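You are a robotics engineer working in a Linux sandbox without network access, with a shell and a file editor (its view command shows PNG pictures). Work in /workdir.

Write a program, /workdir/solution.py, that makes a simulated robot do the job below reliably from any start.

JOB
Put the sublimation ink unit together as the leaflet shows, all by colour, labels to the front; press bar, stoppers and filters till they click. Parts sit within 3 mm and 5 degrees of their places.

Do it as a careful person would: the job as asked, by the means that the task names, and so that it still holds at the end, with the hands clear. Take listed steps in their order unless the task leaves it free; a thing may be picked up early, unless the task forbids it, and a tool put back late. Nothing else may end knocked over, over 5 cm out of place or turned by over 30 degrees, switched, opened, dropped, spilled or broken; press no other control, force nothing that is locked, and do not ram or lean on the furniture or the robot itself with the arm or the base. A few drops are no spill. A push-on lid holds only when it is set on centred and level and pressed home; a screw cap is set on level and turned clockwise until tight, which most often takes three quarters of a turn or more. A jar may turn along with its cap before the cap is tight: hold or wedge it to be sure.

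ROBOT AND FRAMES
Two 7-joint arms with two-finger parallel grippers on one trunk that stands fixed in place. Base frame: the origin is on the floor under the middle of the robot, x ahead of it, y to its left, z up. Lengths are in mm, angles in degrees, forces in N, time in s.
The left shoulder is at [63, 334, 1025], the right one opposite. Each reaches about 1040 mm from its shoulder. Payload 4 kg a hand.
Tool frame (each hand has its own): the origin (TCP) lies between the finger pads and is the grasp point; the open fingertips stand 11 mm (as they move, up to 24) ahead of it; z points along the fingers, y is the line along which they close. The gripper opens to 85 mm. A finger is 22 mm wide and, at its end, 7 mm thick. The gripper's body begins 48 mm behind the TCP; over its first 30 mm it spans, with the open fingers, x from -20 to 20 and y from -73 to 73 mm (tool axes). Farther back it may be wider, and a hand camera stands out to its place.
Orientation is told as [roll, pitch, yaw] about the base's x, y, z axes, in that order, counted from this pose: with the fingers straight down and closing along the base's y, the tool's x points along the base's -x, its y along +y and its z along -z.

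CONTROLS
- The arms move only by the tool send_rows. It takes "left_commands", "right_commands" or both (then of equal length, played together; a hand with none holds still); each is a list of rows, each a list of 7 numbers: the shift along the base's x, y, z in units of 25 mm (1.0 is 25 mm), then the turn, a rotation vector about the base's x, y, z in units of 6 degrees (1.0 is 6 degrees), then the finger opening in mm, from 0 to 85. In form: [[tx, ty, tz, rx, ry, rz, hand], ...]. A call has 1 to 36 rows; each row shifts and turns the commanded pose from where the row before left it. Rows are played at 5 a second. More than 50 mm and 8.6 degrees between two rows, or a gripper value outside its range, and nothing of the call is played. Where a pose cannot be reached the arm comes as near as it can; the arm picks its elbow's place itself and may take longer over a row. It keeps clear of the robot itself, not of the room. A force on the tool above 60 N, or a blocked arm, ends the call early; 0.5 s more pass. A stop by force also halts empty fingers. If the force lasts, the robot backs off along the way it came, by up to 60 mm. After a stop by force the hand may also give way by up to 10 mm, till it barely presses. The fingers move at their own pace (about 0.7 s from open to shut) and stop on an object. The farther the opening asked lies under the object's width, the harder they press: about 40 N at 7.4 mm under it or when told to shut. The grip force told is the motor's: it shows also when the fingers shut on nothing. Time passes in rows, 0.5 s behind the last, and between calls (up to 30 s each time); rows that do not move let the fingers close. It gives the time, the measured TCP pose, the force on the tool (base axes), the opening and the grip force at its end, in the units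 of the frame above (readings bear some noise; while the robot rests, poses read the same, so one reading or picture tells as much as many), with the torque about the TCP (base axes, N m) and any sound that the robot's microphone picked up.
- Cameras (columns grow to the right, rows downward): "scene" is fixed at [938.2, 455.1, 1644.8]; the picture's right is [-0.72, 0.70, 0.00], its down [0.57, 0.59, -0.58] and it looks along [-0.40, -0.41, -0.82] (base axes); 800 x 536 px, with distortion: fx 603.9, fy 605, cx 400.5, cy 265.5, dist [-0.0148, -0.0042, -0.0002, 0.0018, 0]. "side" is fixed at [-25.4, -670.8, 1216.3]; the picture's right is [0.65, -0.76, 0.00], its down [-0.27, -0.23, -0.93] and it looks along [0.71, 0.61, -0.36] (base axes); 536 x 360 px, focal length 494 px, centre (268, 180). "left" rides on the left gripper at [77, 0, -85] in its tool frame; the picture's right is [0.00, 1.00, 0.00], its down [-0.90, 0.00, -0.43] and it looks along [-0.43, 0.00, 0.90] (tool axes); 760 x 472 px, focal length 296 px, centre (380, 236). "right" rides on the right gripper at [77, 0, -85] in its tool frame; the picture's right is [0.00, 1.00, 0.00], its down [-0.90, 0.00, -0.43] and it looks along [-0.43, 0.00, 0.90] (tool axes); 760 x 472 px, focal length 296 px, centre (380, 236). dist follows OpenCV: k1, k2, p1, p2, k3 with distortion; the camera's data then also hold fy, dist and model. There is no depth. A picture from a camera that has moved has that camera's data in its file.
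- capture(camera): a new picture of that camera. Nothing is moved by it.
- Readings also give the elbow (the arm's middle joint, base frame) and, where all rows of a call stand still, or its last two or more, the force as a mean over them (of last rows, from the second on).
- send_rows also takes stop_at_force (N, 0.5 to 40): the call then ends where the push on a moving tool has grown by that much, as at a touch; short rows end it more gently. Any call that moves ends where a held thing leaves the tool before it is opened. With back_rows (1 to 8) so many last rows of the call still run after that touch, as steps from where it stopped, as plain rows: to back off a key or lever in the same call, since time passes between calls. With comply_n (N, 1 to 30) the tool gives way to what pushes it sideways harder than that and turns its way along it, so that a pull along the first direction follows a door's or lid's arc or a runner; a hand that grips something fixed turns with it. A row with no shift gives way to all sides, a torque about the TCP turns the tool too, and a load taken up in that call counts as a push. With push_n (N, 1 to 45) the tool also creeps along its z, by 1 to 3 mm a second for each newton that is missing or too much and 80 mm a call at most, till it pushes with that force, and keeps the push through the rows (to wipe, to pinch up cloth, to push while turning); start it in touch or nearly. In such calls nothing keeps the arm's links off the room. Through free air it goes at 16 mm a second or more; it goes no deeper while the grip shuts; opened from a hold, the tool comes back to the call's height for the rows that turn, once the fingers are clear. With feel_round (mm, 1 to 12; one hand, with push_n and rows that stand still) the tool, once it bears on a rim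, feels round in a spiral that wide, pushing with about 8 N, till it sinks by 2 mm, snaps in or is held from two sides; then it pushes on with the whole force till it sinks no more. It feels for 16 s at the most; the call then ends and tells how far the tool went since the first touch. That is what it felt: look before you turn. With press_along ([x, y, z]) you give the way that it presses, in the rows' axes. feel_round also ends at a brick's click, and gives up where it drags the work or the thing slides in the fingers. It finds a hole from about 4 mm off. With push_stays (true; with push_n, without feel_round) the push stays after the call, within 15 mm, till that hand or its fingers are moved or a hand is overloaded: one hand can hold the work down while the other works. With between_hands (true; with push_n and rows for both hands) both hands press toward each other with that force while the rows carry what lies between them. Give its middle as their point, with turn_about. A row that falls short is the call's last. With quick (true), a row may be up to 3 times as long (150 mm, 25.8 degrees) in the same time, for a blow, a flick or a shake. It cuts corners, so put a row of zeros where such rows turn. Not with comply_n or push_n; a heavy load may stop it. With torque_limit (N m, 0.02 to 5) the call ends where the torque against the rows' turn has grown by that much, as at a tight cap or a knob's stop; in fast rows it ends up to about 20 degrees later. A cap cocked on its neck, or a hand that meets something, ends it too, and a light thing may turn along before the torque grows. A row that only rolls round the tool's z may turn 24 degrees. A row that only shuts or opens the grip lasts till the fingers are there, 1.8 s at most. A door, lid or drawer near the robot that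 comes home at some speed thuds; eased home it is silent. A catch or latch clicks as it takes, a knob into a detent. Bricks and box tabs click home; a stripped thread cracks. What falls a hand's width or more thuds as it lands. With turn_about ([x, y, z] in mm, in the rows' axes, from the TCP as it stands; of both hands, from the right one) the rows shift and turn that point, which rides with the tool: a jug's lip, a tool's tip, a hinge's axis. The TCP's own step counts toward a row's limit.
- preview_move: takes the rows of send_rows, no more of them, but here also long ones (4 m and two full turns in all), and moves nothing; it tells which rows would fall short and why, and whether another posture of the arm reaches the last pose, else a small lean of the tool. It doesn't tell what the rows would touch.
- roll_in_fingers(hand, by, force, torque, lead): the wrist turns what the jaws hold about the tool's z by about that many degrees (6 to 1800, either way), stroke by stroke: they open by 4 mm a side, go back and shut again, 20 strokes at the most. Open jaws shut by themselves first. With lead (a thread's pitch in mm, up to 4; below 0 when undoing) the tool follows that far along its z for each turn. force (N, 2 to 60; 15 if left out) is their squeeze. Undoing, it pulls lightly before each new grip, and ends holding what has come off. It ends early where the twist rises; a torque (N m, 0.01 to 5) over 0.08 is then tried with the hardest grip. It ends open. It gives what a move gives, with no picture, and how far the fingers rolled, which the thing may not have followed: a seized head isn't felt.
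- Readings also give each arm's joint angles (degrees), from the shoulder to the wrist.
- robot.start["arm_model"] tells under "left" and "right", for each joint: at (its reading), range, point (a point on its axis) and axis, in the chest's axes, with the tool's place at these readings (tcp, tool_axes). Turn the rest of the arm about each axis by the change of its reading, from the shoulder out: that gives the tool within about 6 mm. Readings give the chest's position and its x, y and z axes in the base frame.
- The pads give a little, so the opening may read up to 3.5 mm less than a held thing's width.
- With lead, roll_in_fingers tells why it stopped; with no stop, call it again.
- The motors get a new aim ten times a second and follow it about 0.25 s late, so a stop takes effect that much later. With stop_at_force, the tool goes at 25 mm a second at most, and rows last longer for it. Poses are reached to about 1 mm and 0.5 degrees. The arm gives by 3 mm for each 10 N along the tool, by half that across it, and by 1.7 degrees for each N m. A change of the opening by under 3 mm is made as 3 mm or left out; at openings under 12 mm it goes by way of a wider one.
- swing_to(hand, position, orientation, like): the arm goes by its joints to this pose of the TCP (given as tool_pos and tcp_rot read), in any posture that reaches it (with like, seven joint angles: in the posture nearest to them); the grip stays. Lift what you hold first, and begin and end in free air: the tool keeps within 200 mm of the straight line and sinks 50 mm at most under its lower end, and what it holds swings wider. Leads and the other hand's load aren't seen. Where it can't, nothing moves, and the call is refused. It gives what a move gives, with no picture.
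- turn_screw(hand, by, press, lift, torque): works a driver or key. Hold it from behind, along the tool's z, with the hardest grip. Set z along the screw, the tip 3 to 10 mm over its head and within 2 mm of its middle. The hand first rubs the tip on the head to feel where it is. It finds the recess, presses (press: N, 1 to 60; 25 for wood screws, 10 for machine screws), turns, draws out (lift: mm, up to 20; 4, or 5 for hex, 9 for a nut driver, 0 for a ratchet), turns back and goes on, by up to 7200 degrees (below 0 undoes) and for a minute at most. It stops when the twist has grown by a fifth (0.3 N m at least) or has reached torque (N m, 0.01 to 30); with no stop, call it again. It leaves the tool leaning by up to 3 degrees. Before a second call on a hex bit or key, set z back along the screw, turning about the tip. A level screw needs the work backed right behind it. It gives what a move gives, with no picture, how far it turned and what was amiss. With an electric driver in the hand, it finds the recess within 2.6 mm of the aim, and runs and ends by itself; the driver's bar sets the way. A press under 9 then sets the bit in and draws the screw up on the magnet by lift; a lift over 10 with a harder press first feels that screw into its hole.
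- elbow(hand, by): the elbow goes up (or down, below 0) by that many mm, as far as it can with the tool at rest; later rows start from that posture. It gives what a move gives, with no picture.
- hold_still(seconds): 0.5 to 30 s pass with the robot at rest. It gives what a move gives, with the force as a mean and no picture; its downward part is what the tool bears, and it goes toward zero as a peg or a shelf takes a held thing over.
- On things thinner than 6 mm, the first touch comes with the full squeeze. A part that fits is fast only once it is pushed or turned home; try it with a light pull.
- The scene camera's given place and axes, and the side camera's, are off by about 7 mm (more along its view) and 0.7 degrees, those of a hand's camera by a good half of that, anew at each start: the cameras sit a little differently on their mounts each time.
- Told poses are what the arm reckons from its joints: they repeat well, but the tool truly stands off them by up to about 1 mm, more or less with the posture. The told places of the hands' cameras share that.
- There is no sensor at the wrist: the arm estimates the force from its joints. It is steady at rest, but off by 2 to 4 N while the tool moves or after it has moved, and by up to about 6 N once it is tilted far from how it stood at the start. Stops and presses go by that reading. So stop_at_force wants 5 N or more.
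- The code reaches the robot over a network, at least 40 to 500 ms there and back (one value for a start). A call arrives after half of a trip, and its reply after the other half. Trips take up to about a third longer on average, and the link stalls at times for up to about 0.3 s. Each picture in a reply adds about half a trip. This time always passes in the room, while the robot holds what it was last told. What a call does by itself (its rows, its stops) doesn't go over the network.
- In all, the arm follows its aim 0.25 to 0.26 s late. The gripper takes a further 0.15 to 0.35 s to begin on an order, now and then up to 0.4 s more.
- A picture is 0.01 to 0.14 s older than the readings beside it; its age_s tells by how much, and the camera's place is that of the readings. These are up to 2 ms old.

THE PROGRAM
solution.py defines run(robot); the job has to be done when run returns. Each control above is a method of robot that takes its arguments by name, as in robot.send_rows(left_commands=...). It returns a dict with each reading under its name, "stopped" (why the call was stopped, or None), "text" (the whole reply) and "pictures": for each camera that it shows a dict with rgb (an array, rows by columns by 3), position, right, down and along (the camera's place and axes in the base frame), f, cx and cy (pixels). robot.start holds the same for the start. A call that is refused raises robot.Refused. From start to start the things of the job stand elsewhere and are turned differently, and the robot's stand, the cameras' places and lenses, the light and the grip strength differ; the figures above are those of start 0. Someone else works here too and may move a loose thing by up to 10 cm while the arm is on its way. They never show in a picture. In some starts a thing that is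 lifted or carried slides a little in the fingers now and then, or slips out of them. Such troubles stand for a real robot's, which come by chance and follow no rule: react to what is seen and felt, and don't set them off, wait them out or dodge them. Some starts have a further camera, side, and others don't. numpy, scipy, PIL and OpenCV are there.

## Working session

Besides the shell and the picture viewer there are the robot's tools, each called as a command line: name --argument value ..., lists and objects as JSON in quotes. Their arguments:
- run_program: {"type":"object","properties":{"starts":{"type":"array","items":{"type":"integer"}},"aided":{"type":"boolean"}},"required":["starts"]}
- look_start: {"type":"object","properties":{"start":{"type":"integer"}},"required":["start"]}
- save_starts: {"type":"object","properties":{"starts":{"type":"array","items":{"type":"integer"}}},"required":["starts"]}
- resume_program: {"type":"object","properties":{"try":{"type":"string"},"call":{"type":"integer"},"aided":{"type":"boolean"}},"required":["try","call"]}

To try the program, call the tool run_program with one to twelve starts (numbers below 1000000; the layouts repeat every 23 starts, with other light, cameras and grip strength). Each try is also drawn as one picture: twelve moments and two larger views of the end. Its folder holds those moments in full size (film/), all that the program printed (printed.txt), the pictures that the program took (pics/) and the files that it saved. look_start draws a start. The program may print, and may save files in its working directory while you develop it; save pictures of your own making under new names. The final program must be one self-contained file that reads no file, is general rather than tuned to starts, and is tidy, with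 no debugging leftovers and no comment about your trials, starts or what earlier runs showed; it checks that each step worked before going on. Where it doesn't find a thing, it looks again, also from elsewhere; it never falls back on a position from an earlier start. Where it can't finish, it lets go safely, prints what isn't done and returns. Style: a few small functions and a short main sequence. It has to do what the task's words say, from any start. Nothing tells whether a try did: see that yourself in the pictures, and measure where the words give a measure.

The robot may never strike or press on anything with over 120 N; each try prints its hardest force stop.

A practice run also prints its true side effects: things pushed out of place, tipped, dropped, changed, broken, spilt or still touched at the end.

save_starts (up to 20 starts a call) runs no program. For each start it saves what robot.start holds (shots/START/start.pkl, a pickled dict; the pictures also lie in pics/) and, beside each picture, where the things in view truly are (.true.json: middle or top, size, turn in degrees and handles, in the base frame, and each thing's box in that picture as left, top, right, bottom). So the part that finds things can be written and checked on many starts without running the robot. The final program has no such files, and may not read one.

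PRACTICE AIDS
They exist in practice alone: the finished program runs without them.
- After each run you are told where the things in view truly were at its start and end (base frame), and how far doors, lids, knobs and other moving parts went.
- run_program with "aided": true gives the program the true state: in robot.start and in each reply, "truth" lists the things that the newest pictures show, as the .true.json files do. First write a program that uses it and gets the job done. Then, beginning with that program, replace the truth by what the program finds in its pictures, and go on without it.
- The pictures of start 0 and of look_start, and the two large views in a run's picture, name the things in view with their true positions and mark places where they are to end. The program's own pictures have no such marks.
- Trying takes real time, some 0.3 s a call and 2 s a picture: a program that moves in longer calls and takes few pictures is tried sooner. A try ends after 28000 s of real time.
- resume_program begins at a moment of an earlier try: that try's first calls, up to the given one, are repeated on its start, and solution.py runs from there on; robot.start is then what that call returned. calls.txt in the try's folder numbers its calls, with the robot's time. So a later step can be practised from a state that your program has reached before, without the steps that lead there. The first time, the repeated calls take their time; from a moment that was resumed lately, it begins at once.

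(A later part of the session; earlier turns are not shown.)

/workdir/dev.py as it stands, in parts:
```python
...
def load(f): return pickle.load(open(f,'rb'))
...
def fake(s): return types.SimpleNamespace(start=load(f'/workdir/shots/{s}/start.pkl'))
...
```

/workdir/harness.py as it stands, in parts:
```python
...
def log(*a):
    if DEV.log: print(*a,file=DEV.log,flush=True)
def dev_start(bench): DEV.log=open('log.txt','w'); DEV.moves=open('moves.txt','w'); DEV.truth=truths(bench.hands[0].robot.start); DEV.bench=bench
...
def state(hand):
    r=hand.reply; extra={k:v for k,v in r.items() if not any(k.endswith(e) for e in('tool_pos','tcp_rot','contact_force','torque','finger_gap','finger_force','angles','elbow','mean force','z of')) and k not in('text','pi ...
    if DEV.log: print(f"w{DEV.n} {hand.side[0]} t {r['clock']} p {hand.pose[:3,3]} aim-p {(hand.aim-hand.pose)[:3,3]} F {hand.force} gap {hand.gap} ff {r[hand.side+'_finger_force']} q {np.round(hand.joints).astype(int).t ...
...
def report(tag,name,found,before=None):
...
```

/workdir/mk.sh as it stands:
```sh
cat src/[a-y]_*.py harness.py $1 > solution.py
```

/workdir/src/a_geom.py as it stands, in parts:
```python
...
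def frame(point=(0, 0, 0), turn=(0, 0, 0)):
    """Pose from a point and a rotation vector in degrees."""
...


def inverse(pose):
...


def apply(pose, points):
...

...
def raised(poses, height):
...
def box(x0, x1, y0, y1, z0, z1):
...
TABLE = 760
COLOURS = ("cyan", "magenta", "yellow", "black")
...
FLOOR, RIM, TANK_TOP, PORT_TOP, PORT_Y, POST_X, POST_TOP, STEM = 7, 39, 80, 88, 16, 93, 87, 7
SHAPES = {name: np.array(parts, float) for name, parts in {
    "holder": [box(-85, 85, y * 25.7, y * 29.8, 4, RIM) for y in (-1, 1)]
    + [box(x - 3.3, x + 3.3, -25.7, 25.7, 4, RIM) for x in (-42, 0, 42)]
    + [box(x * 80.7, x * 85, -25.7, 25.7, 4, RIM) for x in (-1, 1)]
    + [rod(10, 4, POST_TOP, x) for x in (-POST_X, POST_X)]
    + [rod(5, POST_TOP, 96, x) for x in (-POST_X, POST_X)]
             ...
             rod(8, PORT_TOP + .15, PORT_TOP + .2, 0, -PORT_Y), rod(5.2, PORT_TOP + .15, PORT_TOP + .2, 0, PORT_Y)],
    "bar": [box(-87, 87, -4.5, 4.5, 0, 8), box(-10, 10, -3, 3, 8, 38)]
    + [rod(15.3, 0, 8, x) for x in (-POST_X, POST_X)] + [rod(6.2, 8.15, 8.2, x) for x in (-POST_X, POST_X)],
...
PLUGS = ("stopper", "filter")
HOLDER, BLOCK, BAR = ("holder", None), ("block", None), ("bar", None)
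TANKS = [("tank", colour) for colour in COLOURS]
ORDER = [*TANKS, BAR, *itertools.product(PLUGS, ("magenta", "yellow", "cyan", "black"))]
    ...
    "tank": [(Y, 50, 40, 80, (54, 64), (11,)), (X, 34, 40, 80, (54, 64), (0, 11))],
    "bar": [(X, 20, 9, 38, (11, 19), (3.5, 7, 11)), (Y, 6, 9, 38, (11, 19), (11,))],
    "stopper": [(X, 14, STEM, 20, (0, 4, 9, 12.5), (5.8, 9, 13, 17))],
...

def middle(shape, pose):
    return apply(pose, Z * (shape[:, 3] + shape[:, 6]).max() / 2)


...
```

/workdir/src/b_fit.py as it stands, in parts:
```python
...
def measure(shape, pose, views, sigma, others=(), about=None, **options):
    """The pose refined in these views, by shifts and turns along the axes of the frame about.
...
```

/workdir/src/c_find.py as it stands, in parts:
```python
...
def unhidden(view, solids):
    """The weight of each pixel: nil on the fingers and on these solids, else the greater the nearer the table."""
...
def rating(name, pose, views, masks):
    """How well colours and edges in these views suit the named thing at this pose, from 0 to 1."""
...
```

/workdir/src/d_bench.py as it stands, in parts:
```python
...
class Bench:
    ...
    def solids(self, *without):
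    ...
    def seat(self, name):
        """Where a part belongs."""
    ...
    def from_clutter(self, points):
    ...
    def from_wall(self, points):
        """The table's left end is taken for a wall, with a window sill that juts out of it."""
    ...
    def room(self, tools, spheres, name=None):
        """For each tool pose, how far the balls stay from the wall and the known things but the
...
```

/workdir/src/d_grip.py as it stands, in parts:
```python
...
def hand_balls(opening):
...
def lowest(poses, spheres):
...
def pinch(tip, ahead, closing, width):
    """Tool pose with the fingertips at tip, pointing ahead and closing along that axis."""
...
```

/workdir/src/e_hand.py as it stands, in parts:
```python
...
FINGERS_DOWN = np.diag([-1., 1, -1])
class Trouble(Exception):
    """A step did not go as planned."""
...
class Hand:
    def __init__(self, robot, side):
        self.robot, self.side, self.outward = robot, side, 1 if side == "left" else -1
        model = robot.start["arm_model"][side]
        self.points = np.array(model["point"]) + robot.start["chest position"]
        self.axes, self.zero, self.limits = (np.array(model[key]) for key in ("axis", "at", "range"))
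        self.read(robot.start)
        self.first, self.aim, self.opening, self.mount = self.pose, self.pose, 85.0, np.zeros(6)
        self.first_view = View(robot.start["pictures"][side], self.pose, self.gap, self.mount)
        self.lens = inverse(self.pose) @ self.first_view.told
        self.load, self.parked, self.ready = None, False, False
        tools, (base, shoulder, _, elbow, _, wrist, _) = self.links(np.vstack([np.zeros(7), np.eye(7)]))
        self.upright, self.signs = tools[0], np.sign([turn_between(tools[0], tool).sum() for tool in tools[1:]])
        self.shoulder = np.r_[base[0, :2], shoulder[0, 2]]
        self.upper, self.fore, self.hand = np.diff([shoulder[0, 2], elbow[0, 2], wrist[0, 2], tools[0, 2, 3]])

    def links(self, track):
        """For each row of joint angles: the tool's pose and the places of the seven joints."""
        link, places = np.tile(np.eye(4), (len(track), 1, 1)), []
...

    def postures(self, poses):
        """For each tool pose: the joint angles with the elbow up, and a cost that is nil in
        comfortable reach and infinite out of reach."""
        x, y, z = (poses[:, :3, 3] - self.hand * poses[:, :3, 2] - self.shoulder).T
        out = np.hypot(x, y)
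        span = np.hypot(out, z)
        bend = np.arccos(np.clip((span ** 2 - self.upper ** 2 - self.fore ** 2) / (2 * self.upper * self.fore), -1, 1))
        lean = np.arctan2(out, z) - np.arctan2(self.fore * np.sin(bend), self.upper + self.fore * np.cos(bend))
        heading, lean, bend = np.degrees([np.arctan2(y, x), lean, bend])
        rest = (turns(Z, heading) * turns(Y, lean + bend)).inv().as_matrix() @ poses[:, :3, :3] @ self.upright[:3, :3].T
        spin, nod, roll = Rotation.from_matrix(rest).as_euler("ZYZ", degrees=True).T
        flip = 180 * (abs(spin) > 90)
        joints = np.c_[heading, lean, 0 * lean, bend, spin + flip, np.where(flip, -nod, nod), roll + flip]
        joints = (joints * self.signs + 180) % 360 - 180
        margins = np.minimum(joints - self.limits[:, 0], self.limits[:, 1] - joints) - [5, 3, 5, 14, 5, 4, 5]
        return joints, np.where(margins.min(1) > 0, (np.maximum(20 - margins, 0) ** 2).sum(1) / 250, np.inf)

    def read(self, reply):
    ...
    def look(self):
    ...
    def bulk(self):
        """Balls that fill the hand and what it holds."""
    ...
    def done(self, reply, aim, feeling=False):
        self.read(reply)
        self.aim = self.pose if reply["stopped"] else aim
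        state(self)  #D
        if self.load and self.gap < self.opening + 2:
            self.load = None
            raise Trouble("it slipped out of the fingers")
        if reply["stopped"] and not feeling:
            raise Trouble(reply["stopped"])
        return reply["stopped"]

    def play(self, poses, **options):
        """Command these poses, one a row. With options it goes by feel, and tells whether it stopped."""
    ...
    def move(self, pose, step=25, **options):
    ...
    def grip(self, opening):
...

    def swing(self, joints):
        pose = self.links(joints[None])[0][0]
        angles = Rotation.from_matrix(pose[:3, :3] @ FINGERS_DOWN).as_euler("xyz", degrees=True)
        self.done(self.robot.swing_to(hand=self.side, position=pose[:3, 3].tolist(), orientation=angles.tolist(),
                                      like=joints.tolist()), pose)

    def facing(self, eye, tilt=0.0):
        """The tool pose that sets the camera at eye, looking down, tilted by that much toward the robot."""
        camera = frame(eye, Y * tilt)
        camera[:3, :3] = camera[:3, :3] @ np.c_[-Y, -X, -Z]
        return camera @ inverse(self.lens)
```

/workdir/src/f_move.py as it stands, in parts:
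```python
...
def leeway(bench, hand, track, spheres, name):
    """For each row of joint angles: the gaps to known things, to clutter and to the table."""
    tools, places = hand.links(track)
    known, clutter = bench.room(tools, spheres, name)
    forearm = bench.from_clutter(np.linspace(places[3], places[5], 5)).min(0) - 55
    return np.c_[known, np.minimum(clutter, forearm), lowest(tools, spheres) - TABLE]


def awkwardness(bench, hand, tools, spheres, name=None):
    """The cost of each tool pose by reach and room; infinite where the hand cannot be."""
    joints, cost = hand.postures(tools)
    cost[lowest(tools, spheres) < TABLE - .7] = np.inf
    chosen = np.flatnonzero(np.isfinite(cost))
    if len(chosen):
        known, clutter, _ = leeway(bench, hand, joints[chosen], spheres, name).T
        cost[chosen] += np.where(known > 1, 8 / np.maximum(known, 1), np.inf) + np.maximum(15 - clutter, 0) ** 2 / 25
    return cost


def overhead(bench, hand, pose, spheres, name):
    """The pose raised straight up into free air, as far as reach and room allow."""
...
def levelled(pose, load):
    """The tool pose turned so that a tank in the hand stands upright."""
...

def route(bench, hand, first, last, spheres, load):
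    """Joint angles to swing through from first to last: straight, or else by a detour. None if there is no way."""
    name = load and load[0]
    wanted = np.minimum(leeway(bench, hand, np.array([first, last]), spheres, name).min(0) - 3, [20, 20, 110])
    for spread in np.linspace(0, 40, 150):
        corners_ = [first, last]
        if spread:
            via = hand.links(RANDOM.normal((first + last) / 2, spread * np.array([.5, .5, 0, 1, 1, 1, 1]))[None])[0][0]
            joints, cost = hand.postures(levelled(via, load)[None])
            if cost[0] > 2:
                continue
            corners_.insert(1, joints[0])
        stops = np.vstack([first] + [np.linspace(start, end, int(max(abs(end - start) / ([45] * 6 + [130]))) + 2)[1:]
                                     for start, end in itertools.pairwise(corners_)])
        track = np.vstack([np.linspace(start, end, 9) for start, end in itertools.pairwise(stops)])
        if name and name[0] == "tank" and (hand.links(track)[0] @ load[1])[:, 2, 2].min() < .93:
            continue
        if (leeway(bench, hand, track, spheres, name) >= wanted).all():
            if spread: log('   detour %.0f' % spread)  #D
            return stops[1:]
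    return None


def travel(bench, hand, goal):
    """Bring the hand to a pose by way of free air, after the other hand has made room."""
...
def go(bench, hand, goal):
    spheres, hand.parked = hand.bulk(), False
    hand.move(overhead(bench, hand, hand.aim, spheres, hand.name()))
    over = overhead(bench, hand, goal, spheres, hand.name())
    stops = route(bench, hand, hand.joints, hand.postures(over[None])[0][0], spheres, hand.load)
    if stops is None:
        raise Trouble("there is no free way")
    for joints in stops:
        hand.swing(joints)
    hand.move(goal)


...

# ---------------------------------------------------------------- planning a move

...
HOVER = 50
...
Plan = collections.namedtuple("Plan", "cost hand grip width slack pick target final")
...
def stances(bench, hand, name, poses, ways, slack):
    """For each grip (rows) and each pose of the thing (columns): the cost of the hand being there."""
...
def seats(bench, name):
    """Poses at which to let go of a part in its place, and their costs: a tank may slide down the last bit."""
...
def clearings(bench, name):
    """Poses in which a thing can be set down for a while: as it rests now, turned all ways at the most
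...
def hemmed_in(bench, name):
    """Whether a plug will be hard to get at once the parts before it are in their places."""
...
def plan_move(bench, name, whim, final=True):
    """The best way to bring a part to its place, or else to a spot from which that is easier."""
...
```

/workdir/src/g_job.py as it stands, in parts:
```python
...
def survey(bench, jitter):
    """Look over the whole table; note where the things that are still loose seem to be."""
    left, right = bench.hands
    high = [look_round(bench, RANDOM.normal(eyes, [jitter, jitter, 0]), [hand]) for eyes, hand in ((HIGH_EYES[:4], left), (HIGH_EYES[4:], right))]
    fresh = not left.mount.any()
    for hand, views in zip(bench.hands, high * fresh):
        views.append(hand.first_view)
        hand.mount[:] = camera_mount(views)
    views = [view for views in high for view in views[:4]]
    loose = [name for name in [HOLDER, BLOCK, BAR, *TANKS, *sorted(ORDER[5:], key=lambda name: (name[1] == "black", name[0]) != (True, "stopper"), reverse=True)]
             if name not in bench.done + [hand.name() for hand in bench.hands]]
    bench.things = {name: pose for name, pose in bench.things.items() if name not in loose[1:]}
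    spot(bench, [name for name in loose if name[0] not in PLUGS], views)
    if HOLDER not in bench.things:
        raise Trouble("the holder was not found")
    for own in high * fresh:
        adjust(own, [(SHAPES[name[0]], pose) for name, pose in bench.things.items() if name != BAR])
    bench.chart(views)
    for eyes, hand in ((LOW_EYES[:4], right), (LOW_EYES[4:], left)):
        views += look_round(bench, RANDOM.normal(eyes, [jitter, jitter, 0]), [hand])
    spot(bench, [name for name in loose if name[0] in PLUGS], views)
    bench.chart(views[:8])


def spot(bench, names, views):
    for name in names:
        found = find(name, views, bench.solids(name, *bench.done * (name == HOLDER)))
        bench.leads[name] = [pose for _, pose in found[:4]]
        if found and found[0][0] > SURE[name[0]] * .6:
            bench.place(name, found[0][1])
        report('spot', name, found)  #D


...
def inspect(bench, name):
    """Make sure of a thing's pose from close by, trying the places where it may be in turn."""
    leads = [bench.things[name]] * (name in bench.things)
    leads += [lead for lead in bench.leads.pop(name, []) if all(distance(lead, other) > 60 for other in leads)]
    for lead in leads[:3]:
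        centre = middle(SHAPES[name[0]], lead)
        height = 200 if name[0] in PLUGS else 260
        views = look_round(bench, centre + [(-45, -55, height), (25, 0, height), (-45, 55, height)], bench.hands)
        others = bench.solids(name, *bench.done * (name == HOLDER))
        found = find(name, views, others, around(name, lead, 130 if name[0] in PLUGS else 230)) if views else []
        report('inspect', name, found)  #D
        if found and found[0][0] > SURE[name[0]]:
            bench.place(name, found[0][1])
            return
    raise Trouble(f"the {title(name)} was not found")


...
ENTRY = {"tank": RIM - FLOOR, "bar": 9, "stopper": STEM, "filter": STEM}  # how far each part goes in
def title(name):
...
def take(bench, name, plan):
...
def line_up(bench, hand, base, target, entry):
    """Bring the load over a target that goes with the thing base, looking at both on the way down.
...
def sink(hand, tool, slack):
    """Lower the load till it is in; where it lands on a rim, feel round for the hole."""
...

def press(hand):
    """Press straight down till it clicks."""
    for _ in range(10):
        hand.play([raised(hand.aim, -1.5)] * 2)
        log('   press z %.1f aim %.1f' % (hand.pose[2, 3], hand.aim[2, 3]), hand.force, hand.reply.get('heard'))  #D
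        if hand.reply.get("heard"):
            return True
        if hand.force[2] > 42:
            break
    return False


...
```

```bash
cd /workdir && cut -c1-210 runs/015_start1/log.txt
```

```text
  w7 spot holder | 0.74 err [-1.2  0.2  0. ] 0.1
  w7 spot block | 0.75 err [0.  0.9 0. ] 0.2 | 0.73 (1 0)
  w7 spot bar | 0.75 err [-1.  -0.3 -0. ] 0.0 | 0.75 (1 0)
  w7 spot cyan tank | 0.67 err [-1.1 -0.3  0. ] 0.1
  w7 spot magenta tank | 0.63 err [-0.9 -0.1  0. ] 0.4
  w7 spot yellow tank | 0.65 err [-1.7  0.2 -0. ] 0.2
  w7 spot black tank | 0.47 err [-1.2 -0.1  0. ] 1.0
  w15 spot magenta stopper | 0.65 err [0.2 0.4 0. ] 0.0
  w15 spot yellow stopper | 0.43 err [-0.8 -1.1 -0. ] 0.2 | 0.31 (8 179) | 0.21 (6 86)
  w15 spot cyan stopper | 0.49 err [ 0.1 -0.7  0. ] 1.2 | 0.29 (4 86) | 0.28 (7 180)
  w15 spot magenta filter | 0.36 err [0.6 0.2 0.5] 0.9 | 0.19 (2 29)
  w15 spot yellow filter | 0.32 err [ 0.2 -0.   0.5] 1.0 | 0.16 (2 29)
  w15 spot cyan filter | 0.34 err [-0.2  0.2  0.5] 0.0 | 0.12 (1 13) | 0.10 (2 28)
  w15 spot black filter | 0.44 err [-0.1 -0.2  0. ] 0.0
  w15 spot black stopper | 0.23 err [ 0.3 -0.4  0. ] 1.5 | 0.12 (7 178) | 0.09 (6 104)
  w18 inspect cyan tank | 0.78 err [-0.2  0.1  0. ] 0.0
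cyan tank plan left cost 1.5 50 12 tilts 0 0 final t 177
  w19 confirm cyan tank | 0.71 err [-0.1 -0.1  0. ] 0.1 moved [ 0.1 -0.2  0. ] 0.1
TROUBLE cyan tank it slipped out of the fingers
  w22 inspect cyan tank | 0.80 err [ 0.2  0.4 -0. ] 0.2
cyan tank plan left cost 1.6 50 12 tilts 0 0 final t 209
  w23 confirm cyan tank | 0.65 err [ 0.7  0.3 -0. ] 0.3 moved [ 0.5 -0.   0. ] 0.1
  w24 hold cyan tank | 0.32 err [-0.1  0.7  2.2] 1.4 moved [-0.1  0.7 -2.1] 1.2
  w24 confirm holder | 0.55 err [-1.1 -0.2  0. ] 0.0 moved [ 0.1 -0.4  0. ] 0.1
  w25 hold cyan tank | 0.43 err [0.1 1.6 0.1] 0.4 moved [ 0.2  0.8 -2.3] 0.3
  w25 confirm holder | 0.55 err [-1.4  0.   0. ] 0.0 moved [-0.3  0.2  0. ] 0.0
   aim error [0.  0.4 0.1] [-0.2 -0.  -0.2]
   sunk to 0.2 [ 1.1 -1.   1.4]
  w26 seated cyan tank | 0.62 err [-0.1  0.3 -0.1] 0.0 moved [ 0.3  0.3 -0.1] 0.0
  w29 inspect magenta tank | 0.79 err [0.1 0.4 0. ] 0.4
   detour 5
magenta tank plan left cost 2.2 50 12 tilts 0 0 final t 250
  w30 confirm magenta tank | 0.71 err [0.6 0.3 0. ] 0.2 moved [ 0.5 -0.1  0. ] 0.2
   detour 6
  w31 hold magenta tank | 0.60 err [ 0.   1.5 -1.1] 0.4 moved [ 0.3  0.6 -1.8] 0.4
  w31 confirm holder | 0.56 err [-0.9  0.   0. ] 0.1 moved [ 0.5 -0.   0. ] 0.1
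  w32 hold magenta tank | 0.56 err [-0.4  1.3 -1.9] 0.5 moved [-0.3  0.3 -0.5] 0.2
  w32 confirm holder | 0.53 err [-1.2 -0.1  0. ] 0.1 moved [-0.3 -0.2  0. ] 0.0
   aim error [0.  0.4 0.1] [0.3 0.1 0.2]
   sunk to -1.2 [-0.5  0.4 -0.9]
  w33 seated magenta tank | 0.56 err [ 0.1  0.9 -1.8] 0.1 moved [ 0.3  0.  -1.8] 0.0
  w36 inspect yellow tank | 0.71 err [-0.8  0.5  0. ] 0.0
   detour 7
yellow tank plan left cost 1.7 50 12 tilts 0 0 final t 300
  w37 confirm yellow tank | 0.76 err [-0.4  0.7  0. ] 0.1 moved [0.4 0.2 0. ] 0.2
  w38 hold yellow tank | 0.44 err [-0.2  1.4 -0.8] 0.3 moved [ 0.2  0.7 -1.5] 0.2
  w38 confirm holder | 0.72 err [-0.6  0.3  0. ] 0.1 moved [0.6 0.5 0. ] 0.1
  w39 hold yellow tank | 0.42 err [ 0.5  1.1 -1.3] 0.4 moved [-0.1  0.2 -0.5] 0.3
  w39 confirm holder | 0.63 err [-1.2  0.   0. ] 0.0 moved [-0.5 -0.3  0. ] 0.2
   aim error [-0.   0.1 -0.1] [0.1 0.2 0.3]
   sunk to -1.6 [ 0.4 -1.1 -1.6]
  w40 seated yellow tank | 0.52 err [-0.4  1.  -1.8] 0.0 moved [-0.3  0.  -1.8] 0.0
   detour 1
  w43 inspect black tank | 0.72 err [-0.6  0.8  0. ] 0.5
black tank plan left cost 2.4 50 12 tilts 20 20 final t 343
  w44 confirm black tank | 0.77 err [0.2 0.2 0. ] 0.5 moved [ 0.7 -0.6  0. ] 0.1
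  w45 hold black tank | 0.58 err [-0.2  0.5 -1.3] 0.5 moved [-0.1 -0.6 -1.1] 0.4
  w45 confirm holder | 0.66 err [-0.7  0.3  0. ] 0.0 moved [0.4 0.2 0. ] 0.1
  w46 hold black tank | 0.64 err [-0.6  0.6 -0.7] 0.2 moved [-0.2  0.  -0.2] 0.3
  w46 confirm holder | 0.66 err [-0.8 -0.2  0. ] 0.1 moved [-0.1 -0.4  0. ] 0.0
   aim error [ 0.2 -0.6  0.4] [ 0.  -0.2 -0.1]
   sunk to -0.7 [-1.4 -1.4 -0.7]
  w47 seated black tank | 0.50 err [-0.4  0.3  0.2] 0.1 moved [0.4 0.5 0.2] 0.0
  w50 inspect bar | 0.85 err [-0.   0.2  0. ] 0.0 | 0.85 (0 0)
bar plan right cost 1.8 20 12 tilts 65 65 final t 117
  w51 confirm bar | 0.65 err [-2.4 -0.9  0. ] 0.1 moved [-2.3 -1.1  0. ] 0.0
TROUBLE bar the fingers did not close on it
  w54 inspect bar | 0.84 err [ 0.4  0.4 -0. ] 0.0 | 0.84 (1 0)
bar plan left cost 1.9 6 12 tilts 20 20 final t 445
  w55 confirm bar | 0.86 err [ 0.4  0.5 -0. ] 0.0 moved [-0.   0.1  0. ] 0.0
  w56 hold bar | 0.72 err [-0.5  0.2  0.8] 0.4 moved [ 0.2  0.1 -0.2] 0.4
  w56 confirm holder | 0.36 err [-0.5 -0.2  0. ] 0.0 moved [ 0.3 -0.1  0. ] 0.1
  w57 hold bar | 0.74 err [-0.6  0.3  0.1] 0.4 moved [ 0.  -0.2  0.1] 0.0
  w57 confirm holder | 0.37 err [-0.8 -0.1  0. ] 0.0 moved [-0.3  0.1  0. ] 0.0
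   aim error [ 0.5 -0.1 -0.1] [ 0.1 -0.2  0. ]
   sunk to 2.0 [-1.6 -0.5  4.6]
   press z 894.9 aim 890.4 [-2.6 -0.3  6.1] None
   press z 894.9 aim 888.9 [-3.3  0.1  8.5] None
   press z 894.9 aim 887.4 [-3.7  0.3  9.7] None
   press z 894.8 aim 885.9 [-4.5  0.6 12.2] None
   press z 894.8 aim 884.4 [-4.9  0.9 13.4] None
   press z 894.8 aim 882.9 [-5.7  1.2 15.9] None
   press z 894.8 aim 881.4 [-6.1  1.5 17.1] None
   press z 894.7 aim 879.9 [-6.9  1.8 19.5] None
   press z 894.7 aim 878.4 [-7.3  2.  20.7] None
   press z 894.6 aim 876.9 [-8.1  2.4 23. ] None
  w58 seated bar | 0.76 err [ 0.1 -0.1 -0.6] 0.0 moved [-0.1  0.   1.4] 0.0
   NO CLICK
  w61 inspect magenta stopper | 0.74 err [-0.1  0.1  0. ] 0.0
magenta stopper plan left cost 4.7 14 12 tilts 0 0 final t 495
  w62 confirm magenta stopper | 0.72 err [ 0.2 -0.   0. ] 0.0 moved [ 0.3 -0.1  0. ] 0.0
  w63 hold magenta stopper | 0.39 err [-0.2 -0.2 -0.9] 0.3 moved [ 0.2 -0.2  0.2] 0.4
  w63 confirm magenta tank | 0.56 err [0.1 0.3 0. ] 0.3 moved [-0.1 -0.6  0. ] 0.3
  w64 hold magenta stopper | 0.25 err [-0.1  0.4 -0.5] 0.1 moved [ 0.  -0.2  0. ] 0.1
  w64 confirm magenta tank | 0.58 err [0.3 0.1 0. ] 0.2 moved [ 0.3 -0.2  0. ] 0.2
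   aim error [0.4 0.2 0.2] [ 0.1  0.1 -0.1]
   sunk to 0.9 [ 1.1 -1.2  4.3]
   press z 885.7 aim 882.3 [ 0.7 -0.9  5.5] None
   press z 885.7 aim 880.8 [-0.3 -0.5  8. ] None
   press z 885.6 aim 879.3 [-0.8 -0.3  9.3] None
   press z 885.6 aim 877.8 [-1.8  0.2 11.8] None
   press z 885.6 aim 876.3 [-2.6  0.5 13.3] None
   press z 885.5 aim 874.8 [-3.6  0.9 15.7] None
   press z 885.4 aim 873.3 [-2.9  0.6 15.9] None
   press z 885.3 aim 871.8 [-3.3  0.3 18.5] None
   press z 885.0 aim 870.3 [-3.4  0.4 19.6] None
   press z 883.6 aim 868.8 [-2.8  1.  19.7] None
  w65 seated magenta stopper | 0.66 err [-0.6  0.3 -2.2] 0.0 moved [ 0.1  0.2 -0.2] 0.0
   NO CLICK
  w68 inspect yellow stopper | 0.52 err [-0.3 -1.4 -0. ] 0.8 | 0.29 (4 85) | 0.28 (7 92)
   detour 19
yellow stopper plan left cost 3.7 14 12 tilts 0 90 final t 562
  w69 confirm yellow stopper | 0.57 err [ 2.2 -0.2 -0. ] 0.2 moved [2.6 1.2 0. ] 0.5
   detour 28
TROUBLE yellow stopper it found no way there; nothing moved
```

```bash
cd /workdir && grep -E "^w(19|20|52) " runs/015_start1/moves.txt | cut -c1-260; echo; tail -n 22 runs/015_start1/moves.txt | cut -c1-200;  echo; tail -n 4 runs/015_start1/calls.txt | cut -c1-300; echo; grep -E "bar|stopper" runs/015_start2/log.txt | tail -n 28| cut -c1-200; tail -n 5 runs/015_start2/moves.txt | cut -c1-200; tail -n 4 runs/015_start2/calls.txt | cut -c1-300
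```

```text
w19 l t 179.2 p [506.  278.9 955.1] aim-p [-0.   0.5  0.1] F [-1.  -0.7  1.1] gap 62.5 ff 0.1 q [7, 11, -2, 120, 10, 25, -18] 
w19 l t 184.6 p [585.1 224.  935.1] aim-p [-0.4 -0.4  0.1] F [-1.7 -1.   1.3] gap 62.5 ff 0.0 q [12, 36, 1, 77, 0, 67, 75] 
w19 l t 185.8 p [584.3 225.4 884.7] aim-p [ 0.5 -0.3  0.4] F [ 0.5 -2.3  1.3] gap 62.5 ff 0.1 q [11, 39, 0, 82, 0, 60, 75] 
w20 l t 186.9 p [584.5 225.2 865.7] aim-p [ 0.4 -0.3 -0.6] F [ 0.1 -0.3 -1.3] gap 62.5 ff 0.0 q [11, 40, 0, 83, 0, 57, 75] 
w20 l t 188.6 p [584.7 225.  834.9] aim-p [ 0.2 -0.1  0.2] F [-0.2  0.4 -0.2] gap 62.5 ff 0.0 q [11, 43, 0, 84, 0, 53, 75] 
w20 l t 190.0 p [584.6 225.1 834.9] aim-p [ 0.3 -0.2  0.2] F [-0.4 -0.1  0.2] gap 50.0 ff 24.0 q [11, 43, 0, 85, 0, 53, 75] 
w20 l t 191.3 p [584.8 224.7 885.2] aim-p [0. 0. 0.] F [-1.3 -1.  -0.3] gap 41.2 ff 0.1 q [11, 39, 0, 81, 0, 60, 74] {'stopped': 'stopped in row 3 (left hand): the held thing left the tool; the commanded pose is now the measured one', 'stopped in row 3 (left h
w20 l t 192.7 p [584.7 224.7 885.3] aim-p [ 0.1  0.  -0.1] F [-1.2 -1.  -0.5] gap 47.2 ff 0.0 q [11, 39, 0, 81, 0, 60, 74] 
w20 l t 193.8 p [584.3 224.7 936.2] aim-p [ 0.5  0.  -1. ] F [-0.8 -0.6  0.4] gap 47.2 ff 0.2 q [11, 36, -1, 77, 0, 67, 74] 
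w20 l t 195.3 p [584.4 224.6 935.9] aim-p [ 0.4  0.1 -0.7] F [-0.7 -0.5  0. ] gap 85.2 ff 0.0 q [11, 36, -1, 77, 0, 67, 74] 
w20 l t 202.0 p [506.6 168.8 955. ] aim-p [-0.1 -0.1  0.2] F [-0.6  0.5  1.8] gap 85.2 ff 0.1 q [28, 15, 1, 114, 22, 30, -44] 
w20 l t 202.8 p [507.1 169.5 955.1] aim-p [-0.2  0.1  0.1] F [-0.4  0.4  1.6] gap 85.2 ff 0.0 q [28, 15, 1, 114, 22, 30, -44] 
w52 r t 417.2 p [558.6  99.4 829.3] aim-p [ 0.2  0.3 -0. ] F [-2.1  0.5  0.2] gap 32.0 ff 0.0 q [49, 54, -1, 117, -23, -57, 4] 
w52 r t 419.0 p [558.3  99.9 799.2] aim-p [ 0.5 -0.2  0.1] F [-1.9 -0.2 -0.7] gap 32.0 ff 0.1 q [49, 59, -1, 116, -22, -60, 3] 
w52 r t 420.4 p [559.2  99.3 799.3] aim-p [-0.4  0.4 -0. ] F [-1.9 -0.4 -0.5] gap 22.0 ff 29.9 q [49, 59, -1, 116, -22, -60, 3] 
w52 r t 421.6 p [559.   99.4 799.2] aim-p [ 0.2 -0.1  0.1] F [-2.3 -0.9 -0.4] gap 28.0 ff 0.1 q [49, 59, -1, 116, -22, -60, 3] 
w52 r t 423.3 p [558.5  98.9 939. ] aim-p [0.7 0.4 0.3] F [-0.2  0.3 -1.3] gap 28.0 ff 0.1 q [50, 38, 1, 118, -28, -42, 12] 
w52 r t 424.2 p [558.4  99.7 939.8] aim-p [ 0.8 -0.4 -0.5] F [-0.4  0.3 -1.4] gap 28.0 ff 0.0 q [50, 38, 1, 118, -29, -42, 12] 
w52 r t 426.8 p [ 556.6    5.7 1017.3] aim-p [-0.1  0.2 -0.1] F [-2.4  0.6 -1.4] gap 28.0 ff 0.0 q [36, 18, 0, 117, -20, -8, 7] 
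w52 r t 429.3 p [ 489.7 -144.1 1080.9] aim-p [ 0.5  0.3 -0.3] F [ 0.6  1.5 -0.6] gap 28.0 ff 0.1 q [23, -2, 2, 116, -8, 27, -1] 
w52 r t 431.8 p [ 346.9 -310.1 1120.8] aim-p [ 0.4  0.2 -0.2] F [-0.4 -0.2 -1.1] gap 28.0 ff 0.0 q [7, -22, 0, 115, 3, 62, -7] 
w52 r t 432.5 p [ 347.1 -311.2 1121. ] aim-p [-0.1 -0.  -0.5] F [-0.5  0.1 -1.4] gap 28.0 ff 0.0 q [7, -22, 0, 115, 3, 62, -7] 
w52 l t 433.3 p [ 347.3  309.6 1121.2] aim-p [-0.3  0.1 -0.1] F [-0.6  1.   0.5] gap 85.2 ff 0.0 q [7, -22, 0, 115, 4, 62, -8] 
w52 l t 435.6 p [ 460.2  217.5 1051.7] aim-p [-0.2  0.6  0. ] F [0.3 0.3 1.7] gap 85.2 ff 0.0 q [21, 1, -4, 110, 17, 49, -36] 
w52 l t 437.8 p [493.5  50.6 930.2] aim-p [ 0.4  0.6 -0.1] F [1.2 1.1 0.2] gap 85.2 ff 0.1 q [44, 24, 1, 106, 30, 35, -65] 
w52 l t 438.5 p [494.1  51.9 929.9] aim-p [ 0.6 -0.1  0.2] F [1.9 0.1 0.8] gap 85.2 ff 0.1 q [43, 24, 1, 106, 30, 35, -65] 

w68 r t 573.7 p [ 452.5 -113.9  927.6] aim-p [ 0.4  0.5 -0.1] F [ 1.4 -0.7 -0.4] gap 85.2 ff 0.1 q [40, 16, 1, 119, 34, 29, -67] 
w68 r t 574.8 p [ 453.2 -114.   857.2] aim-p [ 0.1 -0.3  0.3] F [-0.4  1.6 -1.3] gap 85.2 ff 0.1 q [48, 25, 11, 124, 45, 16, -81] 
w69 r t 578.5 p [ 453.  -114.   928.1] aim-p [ 0.3 -0.3 -0.6] F [ 0.5  0.6 -0.8] gap 85.2 ff 0.0 q [40, 16, 0, 119, 34, 29, -67] 
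w69 r t 582.2 p [ 347.7 -309.8 1120.8] aim-p [-0.4 -0.1 -0.2] F [ 0.6 -0.6  0.2] gap 85.2 ff 0.0 q [6, -22, 0, 115, 3, 62, -7] 
w69 r t 583.0 p [ 346.9 -311.  1120.6] aim-p [ 0.1 -0.2 -0.1] F [ 0.9 -0.3  0. ] gap 85.2 ff 0.1 q [6, -22, 0, 115, 3, 62, -7] 
w69 l t 584.2 p [ 347.1  310.  1121. ] aim-p [-0.1 -0.3  0.1] F [-0.5 -0.3  0.4] gap 26.0 ff 0.2 q [8, -22, 0, 115, 4, 62, -8] 
w69 l t 588.1 p [ 525.2   98.8 1119.2] aim-p [-0.3 -0.4  0.5] F [-0.6  0.1  0.7] gap 26.0 ff 0.0 q [26, 19, -2, 71, 3, 77, 55] 
w69 l t 592.1 p [ 516.9 -172.4  935.1] aim-p [0.4 0.1 0.6] F [1.2 0.8 1. ] gap 26.0 ff 0.1 q [47, 60, -2, 28, 1, 91, 120] 
w69 l t 593.7 p [ 518.4 -170.8  835.3] aim-p [ 0.  -0.4  0.4] F [-2.3 -1.6  0.8] gap 26.0 ff 0.0 q [47, 62, -2, 41, 2, 76, 120] 
w70 l t 594.9 p [ 520.9 -170.2  815.5] aim-p [0.1 0.4 0.2] F [ 0.8 -0.5  0.4] gap 26.0 ff 0.0 q [46, 64, -3, 42, 2, 74, 120] 
w70 l t 596.6 p [ 520.9 -170.   785.6] aim-p [0.1 0.2 0.1] F [ 1.8 -0.8  0.5] gap 26.0 ff 0.0 q [46, 66, -3, 44, 3, 70, 120] 
w70 l t 598.5 p [ 521.  -170.   785.5] aim-p [-0.   0.2  0.2] F [ 1.8 -0.8  0.6] gap 13.5 ff 23.7 q [46, 66, -3, 44, 3, 70, 120] 
w70 l t 599.8 p [ 521.3 -169.3  835.6] aim-p [-0.3 -0.5  0.1] F [ 0.1 -0.4 -0.9] gap 13.5 ff 23.4 q [46, 63, -3, 41, 3, 76, 120] 
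w70 l t 601.4 p [ 521.1 -169.8  935.5] aim-p [-0.1 -0.   0.2] F [-0.7 -1.4 -1.3] gap 13.5 ff 23.6 q [46, 60, -4, 28, 3, 92, 120] 
w70 l t 604.6 p [ 449.3 -336.6  927.2] aim-p [0.2 0.  0.2] F [ 0.8 -0.3  0.5] gap 13.5 ff 23.0 q [57, 54, -3, 46, -4, 56, 111] 
w70 l t 605.5 p [ 449.5 -336.3  947. ] aim-p [-0.2 -0.3  0.2] F [-0.2 -0.6  0.3] gap 13.5 ff 22.5 q [57, 54, -3, 44, -3, 59, 111] 
w70 l t 609.2 p [ 522.8   25.6 1118.5] aim-p [-0.2 -0.3  0.2] F [-0.6 -0.4  0. ] gap 13.5 ff 23.0 q [31, 16, -2, 79, 0, 61, 51] 
w70 l t 612.9 p [ 346.5  309.  1120.6] aim-p [ 0.5 -0.4  0.5] F [ 0.1 -1.1  1.8] gap 13.5 ff 23.3 q [7, -22, 0, 115, 3, 62, -8] 
w70 l t 613.7 p [ 347.4  309.8 1120.7] aim-p [-0.4 -0.1  0.4] F [ 0.2 -1.8  1.1] gap 13.5 ff 23.3 q [7, -22, 0, 115, 3, 62, -8] 
w70 r t 614.5 p [ 347.  -311.2 1120.5] aim-p [-0. -0. -0.] F [ 0.3  0.4 -0.2] gap 85.2 ff 0.0 q [6, -22, 0, 115, 3, 62, -7] 
w70 r t 615.3 p [ 347.4 -310.4 1120.4] aim-p [-0.1  0.5  0.2] F [0.2 0.2 0. ] gap 85.2 ff 0.0 q [6, -22, 0, 115, 3, 62, -7] 
w70 r t 616.0 p [ 347.3 -311.1 1120.5] aim-p [-0.3 -0.1 -0. ] F [0.6 0.5 0.3] gap 85.2 ff 0.0 q [6, -22, 0, 115, 3, 62, -7] 

401 613.7 s send_rows
402 614.5 s send_rows
403 615.3 s swing_to
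404 616.0 s send_rows

  w15 spot black stopper | 0.21 err [ 0.5 -0.4  0. ] 1.8 | 0.13 (385 90) | 0.10 (333 90)
  w46 inspect bar | 0.83 err [-0.1 -0.3 -0. ] 0.0 | 0.83 (0 0)
bar plan right cost 1.7 20 12 tilts 65 65 final t 135
  w47 confirm bar | 0.72 err [-0.2  0.3 -0. ] 0.0 moved [-0.1  0.5  0. ] 0.0
TROUBLE bar the fingers did not close on it
  w50 inspect bar | 0.82 err [ 0.2 -0.8 -0. ] 0.0 | 0.82 (1 0)
bar plan right cost 1.7 20 12 tilts 65 65 final t 454
  w51 confirm bar | 0.76 err [ 0.3 -0.9 -0. ] 0.1 moved [ 0.1 -0.1  0. ] 0.0
TROUBLE bar the fingers did not close on it
  w59 spot bar | 0.79 err [-0.2 -1.   0. ] 0.0 | 0.79 (1 0)
  w67 spot magenta stopper | 0.34 err [ 0.2  0.2 -0. ] 1.0 | 0.24 (7 178)
  w67 spot yellow stopper | 0.41 err [0.2 0.1 0. ] 1.1 | 0.32 (7 178) | 0.15 (6 86)
  w67 spot cyan stopper | 0.40 err [-142.9   81.4    7.9] 90.0
  w67 spot black stopper | 0.24 err [ 0.4 -0.8  0. ] 0.1 | 0.10 (6 108) | 0.10 (376 90)
  w70 inspect bar | 0.82 err [-0.3 -0.7  0. ] 0.0 | 0.82 (1 0)
bar plan left cost 1.8 20 12 tilts 0 0 final t 672
  w71 confirm bar | 0.85 err [ 0.2 -1.   0. ] 0.0 moved [ 0.4 -0.3  0. ] 0.0
TROUBLE bar the fingers did not close on it
  w74 inspect bar | 0.82 err [-0.  -0.7 -0. ] 0.1 | 0.82 (1 0)
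bar plan left cost 1.8 6 12 tilts 50 50 final t 721
  w75 confirm bar | 0.82 err [ 0.3 -0.1 -0. ] 0.0 moved [0.3 0.6 0. ] 0.0
  w76 hold bar | 0.70 err [0.9 0.8 0.4] 0.5 moved [ 0.2  0.7 -0.3] 0.3
  w77 hold bar | 0.69 err [ 0.7  0.9 -0.3] 0.4 moved [ 0.4 -0.1 -0.1] 0.5
  w78 seated bar | 0.69 err [ 0.6 -0.4 -1.3] 0.2 moved [-0.5 -0.1  0.7] 0.0
  w81 inspect magenta stopper | 0.50 err [ 0.1  0.2 -0. ] 0.2 | 0.30 (3 75)
magenta stopper plan right cost 4.3 14 12 tilts 55 35 final t 607
  w82 confirm magenta stopper | 0.50 err [ 0.1  0.6 -0. ] 0.3 moved [0.1 0.4 0. ] 0.1
TROUBLE magenta stopper it found no way there; nothing moved
w83 r t 826.4 p [496.9 321.7 934.3] aim-p [-0.5  0.8 -0. ] F [-2.   0.8  0.7] gap 13.9 ff 22.3 q [73, 55, 2, 64, 66, 47, -100] 
w83 l t 827.7 p [ 347.   309.9 1121.2] aim-p [-0.3  0.1  0.1] F [ 1.  -0.7 -0.4] gap 85.3 ff 0.0 q [6, -22, 0, 115, 3, 62, -7] 
w83 l t 828.8 p [ 346.7  309.  1121.3] aim-p [ 0.  -0.4  0.1] F [ 1.5 -0.6 -0.9] gap 85.3 ff 0.1 q [6, -22, 0, 115, 3, 62, -7] 
w83 l t 829.8 p [ 346.7  310.1 1121.3] aim-p [ 0.  -0.1  0. ] F [ 1.4 -0.6 -0.7] gap 85.3 ff 0.0 q [6, -22, 0, 115, 3, 62, -7] 
w83 r t 830.8 p [496.4 322.2 934. ] aim-p [ 0.5 -0.5  0.3] F [-2.   1.2  1.3] gap 13.9 ff 22.5 q [73, 55, 2, 64, 66, 47, -100] 
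449 827.7 s send_rows
450 828.8 s swing_to
451 829.8 s send_rows
452 830.8 s send_rows
```

```bash
cd /workdir && python - <<'E'
p='src/a_geom.py'; s=open(p).read()
s=s.replace("box(-10, 10, -3, 3, 8, 38)","box(-11, 11, -3, 3, 8, 38)").replace('"bar": [(X, 20,','"bar": [(X, 22,')
s=s.replace('''def middle(shape, pose):
    return apply(pose, Z * (shape[:, 3] + shape[:, 6]).max() / 2)''','''def height_of(shape):
    return (shape[:, 3] + shape[:, 6]).max()


def middle(shape, pose):
    return apply(pose, Z * height_of(shape) / 2)''')
open(p,'w').write(s)

p='src/e_hand.py'; s=open(p).read()
s=s.replace("self.load, self.parked, self.ready = None, False, False","self.load, self.parked, self.clicks = None, False, 0")
s=s.replace('''tools[0, 2, 3]])
''','''tools[0, 2, 3]])
        self.nook = self.facing([340, 325 * self.outward, 1380])
        self.nook_arm = self.arm(self.postures(self.nook[None])[0])[1][:, 0]
''')
s=s.replace('''    def postures(''','''    def arm(self, track):
        """For each row of joint angles: the tool's pose, and points along the arm from the elbow to the tool."""
        tools, places = self.links(track)
        return tools, np.r_[np.linspace(places[3], places[5], 5), np.linspace(places[5], tools[:, :3, 3], 5)[1:]]

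    def postures(''')
s=s.replace('''        state(self)  #D
''','''        self.clicks += any(sound in (reply.get("heard") or "") for sound in ("snap", "click"))
        state(self)  #D
''')
open(p,'w').write(s)

p='src/f_move.py'; s=open(p).read()
a=s.index("    tools, places = hand.links(track)"); b=s.index("def awkwardness")
s=s[:a]+'''    tools, arm = hand.arm(track)
    known, clutter = bench.room(tools, spheres, name)
    other = bench.hands[hand is bench.hands[0]].nook_arm
    known = np.min([known, bench.from_wall(arm[:5]).min(0) - 55, np.linalg.norm(arm[:, :, None] - other, axis=3).min((0, 2)) - 170], 0)
    return np.c_[known, np.minimum(clutter, bench.from_clutter(arm[:5]).min(0) - 55), lowest(tools, spheres) - TABLE]


'''+s[b:]
s=s.replace("def route(bench, hand, first, last, spheres, load):","def route(bench, hand, first, last, spheres, load, least=0):").replace("np.linspace(0, 40, 150)","np.linspace(least, 40, 150)")
a=s.index("    stops = route(bench, hand, hand.joints"); b=s.index("# ---------------------------------------------------------------- planning a move")
s=s[:a]+'''    for least in (0, 10, 20):
        stops = route(bench, hand, hand.joints, hand.postures(over[None])[0][0], spheres, hand.load, least)
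        if stops is not None and all(hand.swing(joints) for joints in stops):
            hand.move(goal)
            return
    raise Trouble("there is no free way")


def park(bench, hand):
    go(bench, hand, levelled(hand.nook, hand.load))
    hand.parked = True


'''+s[b:]
s+='''def replan(bench, hand, final):
    """Where to go with the load as it sits in the hand: to its place if possible and wanted, else to a clearing."""
    name, hold = hand.load
    for final in (True, False)[not final:]:
        targets, extra = seats(bench, name) if final else (np.concatenate(clearings(bench, name)), 0)
        costs = stances(bench, hand, name, targets, [(inverse(hold), round(hand.gap), 0)], 1)[0] + extra
        if np.isfinite(costs.min()):
            return Plan(costs.min(), hand, inverse(hold), hand.gap, 0, None, targets[costs.argmin()], final)
    raise Trouble("there is no place to set it down")


def plan_push(bench, name):
    """A free hand and its pose for pushing down on a part with the shut fingertips."""
    top, tools = apply(bench.things[name], Z * height_of(SHAPES[name[0]])), []
    leans = np.array(list(itertools.product((0, 12, 24, 36), range(0, 360, 15), (-1, 1))))
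    for lean, yaw, side in leans:
        ahead, closing, across = apply(frame(turn=Z * yaw) @ frame(turn=Y * lean), [-Z, Y * side, X])
        tools.append(pinch(top - across * 8 * bool(lean), ahead, closing, 0))
    tools = np.array(tools)
    costs = np.array([np.maximum(*(awkwardness(bench, hand, raised(tools, rise), hand_balls(0), name) for rise in (-3, 30)))
                      + leans[:, 0] / 8 + abs(hand.postures(tools)[0] - hand.joints).max(1) / 150 for hand in bench.hands])
    which, index = np.unravel_index(costs.argmin(), costs.shape)
    if not np.isfinite(costs.min()):
        raise Trouble("it cannot be pressed")
    return bench.hands[which], tools[index]


'''
open(p,'w').write(s)

p='src/e_hand.py'; s=open(p).read()
a=s.index("    def swing("); b=s.index("    def facing(")
s=s[:a]+'''    def swing(self, joints):
        """Go to these joint angles; False if the robot refuses."""
        pose = self.links(joints[None])[0][0]
        angles = Rotation.from_matrix(pose[:3, :3] @ FINGERS_DOWN).as_euler("xyz", degrees=True)
        try:
            reply = self.robot.swing_to(hand=self.side, position=pose[:3, 3].tolist(), orientation=angles.tolist(), like=joints.tolist())
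        except self.robot.Refused as e:
            log('   REFUSED', e, self.joints, joints)  #D
            return False
        self.done(reply, pose)
        return True

'''+s[b:]
open(p,'w').write(s)

p='src/g_job.py'; s=open(p).read()
a=s.index("    loose = [name for name in [HOLDER"); b=s.index("             if name not in bench.done + ")
s=s[:a]+"    loose = [name for name in [HOLDER, BLOCK, BAR, *TANKS, *itertools.product(PLUGS[::-1], COLOURS)]\n"+s[b:]
s=s.replace("bench.solids(name, *bench.done * (name == HOLDER))","bench.solids(name, *bench.done * (name == HOLDER), *[hand.name() for hand in bench.hands])")
a=s.index("def press(hand):"); 
s=s[:a]+'''def press(hand, force, give):
    """Press straight down, a little harder each time, till it clicks. Gives up at that force, or
    when the tool has sunk by more than give."""
    start, clicks = hand.pose[2, 3], hand.clicks
    for _ in range(20):
        hand.play([raised(hand.aim, -2.5)] * 2)
        log('   press z %.1f aim %.1f' % (hand.pose[2, 3] - start, hand.aim[2, 3] - start), hand.force, hand.reply.get('heard'))  #D
        if hand.clicks > clicks or hand.force[2] > force or hand.pose[2, 3] < start - give:
            break
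    hand.move(hand.pose)


def let_go(hand, slack):
    hand.move(hand.pose)
    hand.load = None
    hand.grip(max(hand.gap + slack, 13))
    hand.move(raised(hand.aim, HOVER))


def push_home(bench, name):
    """Press on a part from above with the shut fingertips; tells whether it clicked."""
    hand, tool = plan_push(bench, name)
    hand.opening, clicks = 0.0, hand.clicks
    travel(bench, hand, raised(tool, 30))
    hand.move(raised(tool, -8), step=5, stop_at_force=8)
    log('   push', hand.side, 'tilt %.0f touch %.1f' % (np.degrees(np.arccos(-tool[2, 2])), hand.pose[2, 3] - tool[2, 3]))  #D
    if hand.clicks == clicks and hand.reply["stopped"]:
        press(hand, 45, 6)
    hand.move(raised(hand.aim, 30))
    return hand.clicks > clicks


def put(bench, name, plan):
    """Bring the load to its place and press it home."""
    hand, kind = plan.hand, name[0]
    early = plan.target[2, 3] - bench.seat(name)[2, 3]
    tool = line_up(bench, hand, ("tank", name[1]) if kind in PLUGS else HOLDER, plan.target, ENTRY[kind] - early)
    clicks = hand.clicks
    sink(hand, tool, 4 if kind == "tank" else ENTRY[kind] - 1.5)
    if kind != "tank" and hand.clicks == clicks:
        press(hand, 35, 3.5)
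    let_go(hand, 5)
    bench.things[name] = bench.seat(name)
    view = hand.look()
    pose = measure(SHAPES[kind], bench.things[name], [view], (.3, .3, 3, 0, 0, 0), bench.solids(name))
    report('seated', name, [(rating(name, pose, [view], [unhidden(view, [])]), pose)], bench.things[name])  #D
    if kind != "tank" and hand.clicks == clicks and not push_home(bench, name):
        log('   NO CLICK')  #D
    bench.done.append(name)


def set_down(bench, name, plan):
    """Leave the load on the table or in the block, to take it up again another way."""
    hand = plan.hand
    if name[0] in PLUGS and plan.target[2, 2] > .9:
        sink(hand, line_up(bench, hand, BLOCK, plan.target, STEM), 3)
    else:
        tool = plan.target @ inverse(hand.load[1])
        travel(bench, hand, raised(tool, 25))
        hand.move(raised(tool, -2), step=10, stop_at_force=6)
    let_go(hand, 12)
    bench.things[name] = plan.target


def shift(bench, name, troubles, final=True):
    """One move of a part: to its place, or to a spot on the way there."""
    holding = [hand for hand in bench.hands if hand.load]
    if holding:
        plan = replan(bench, holding[0], final and troubles % 2)
    else:
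        inspect(bench, name)
        plan = plan_move(bench, name, troubles, final)
    log(title(name), 'plan', plan.hand.side, 'cost %.1f' % plan.cost, plan.width, plan.slack, 'lean %.0f tilt %.0f' % tuple(np.degrees(np.arccos(-(p @ plan.grip)[2, 2])) for p in (np.eye(4), plan.target)), 'final' if plan.final else plan.target[:3, 3], 't %.0f' % max(h.reply['clock'] for h in bench.hands))  #D
    if not holding:
        take(bench, name, plan)
    (put if plan.final else set_down)(bench, name, plan)


def back_off(bench, name):
    for hand in bench.hands:
        if not hand.parked:
            bench.leads.setdefault(name, []).append(hand.pose)
            hand.move(hand.pose)
            if not hand.load:
                hand.grip(hand.gap + 6)
            hand.move(overhead(bench, hand, hand.aim, hand.bulk(), None))


def install(bench, name):
    troubles, lost = 0, False
    for _ in range(9):
        try:
            if lost:
                survey(bench, 25)
            lost = False
            shift(bench, name, troubles)
            if name in bench.done:
                return
        except Trouble as trouble:
            print(f"{title(name)}: {trouble}")
            log('TROUBLE', title(name), trouble)  #D
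            troubles += 1
            back_off(bench, name)
            lost = troubles % 2 == 0 or any(hand.load for hand in bench.hands)
    raise Trouble(f"the {title(name)} could not be put in")


def run(robot):
    bench = Bench([Hand(robot, side) for side in ("left", "right")])
    dev_start(bench)  #D
    try:
        survey(bench, 0)
        for name in ORDER[5:]:
            if name in bench.things and hemmed_in(bench, name):
                shift(bench, name, 0, False)
        for name in ORDER:
            install(bench, name)
    except Trouble as trouble:
        print("Not done:", ", ".join(title(name) for name in ORDER if name not in bench.done), "-", trouble)
    for hand in bench.hands:
        park(bench, hand)


'''
s=s.replace('''        centre = middle(SHAPES[name[0]], lead)
        height = 200 if name[0] in PLUGS else 260
''','''        centre = np.r_[middle(SHAPES[name[0]], lead)[:2], TABLE]
        height = 210 if name[0] in PLUGS else 300
''')
open(p,'w').write(s)
E
sh mk.sh; python -c "import solution"; python - <<'E'
exec(open('/workdir/dev.py').read())
h=Hand(fake(0),'left'); print(h.postures(h.nook[None]),h.nook[:3,3],h.nook_arm)
E
```

```text
(array([[  2.4, -23.5,   0. ,  87. ,   1. ,  91. ,  -2.2]]), array([0.])) [ 306.6  325.3 1271.4] [[-107.3  342.4 1410.6]
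 [ -37.1  337.8 1445.6]
 [  33.1  333.2 1480.6]
 [ 103.3  328.7 1515.7]
 [ 173.6  324.1 1550.7]
 [ 206.8  324.  1480.9]
 [ 240.1  324.  1411.1]
 [ 273.3  323.9 1341.3]
 [ 306.6  323.8 1271.5]]
```

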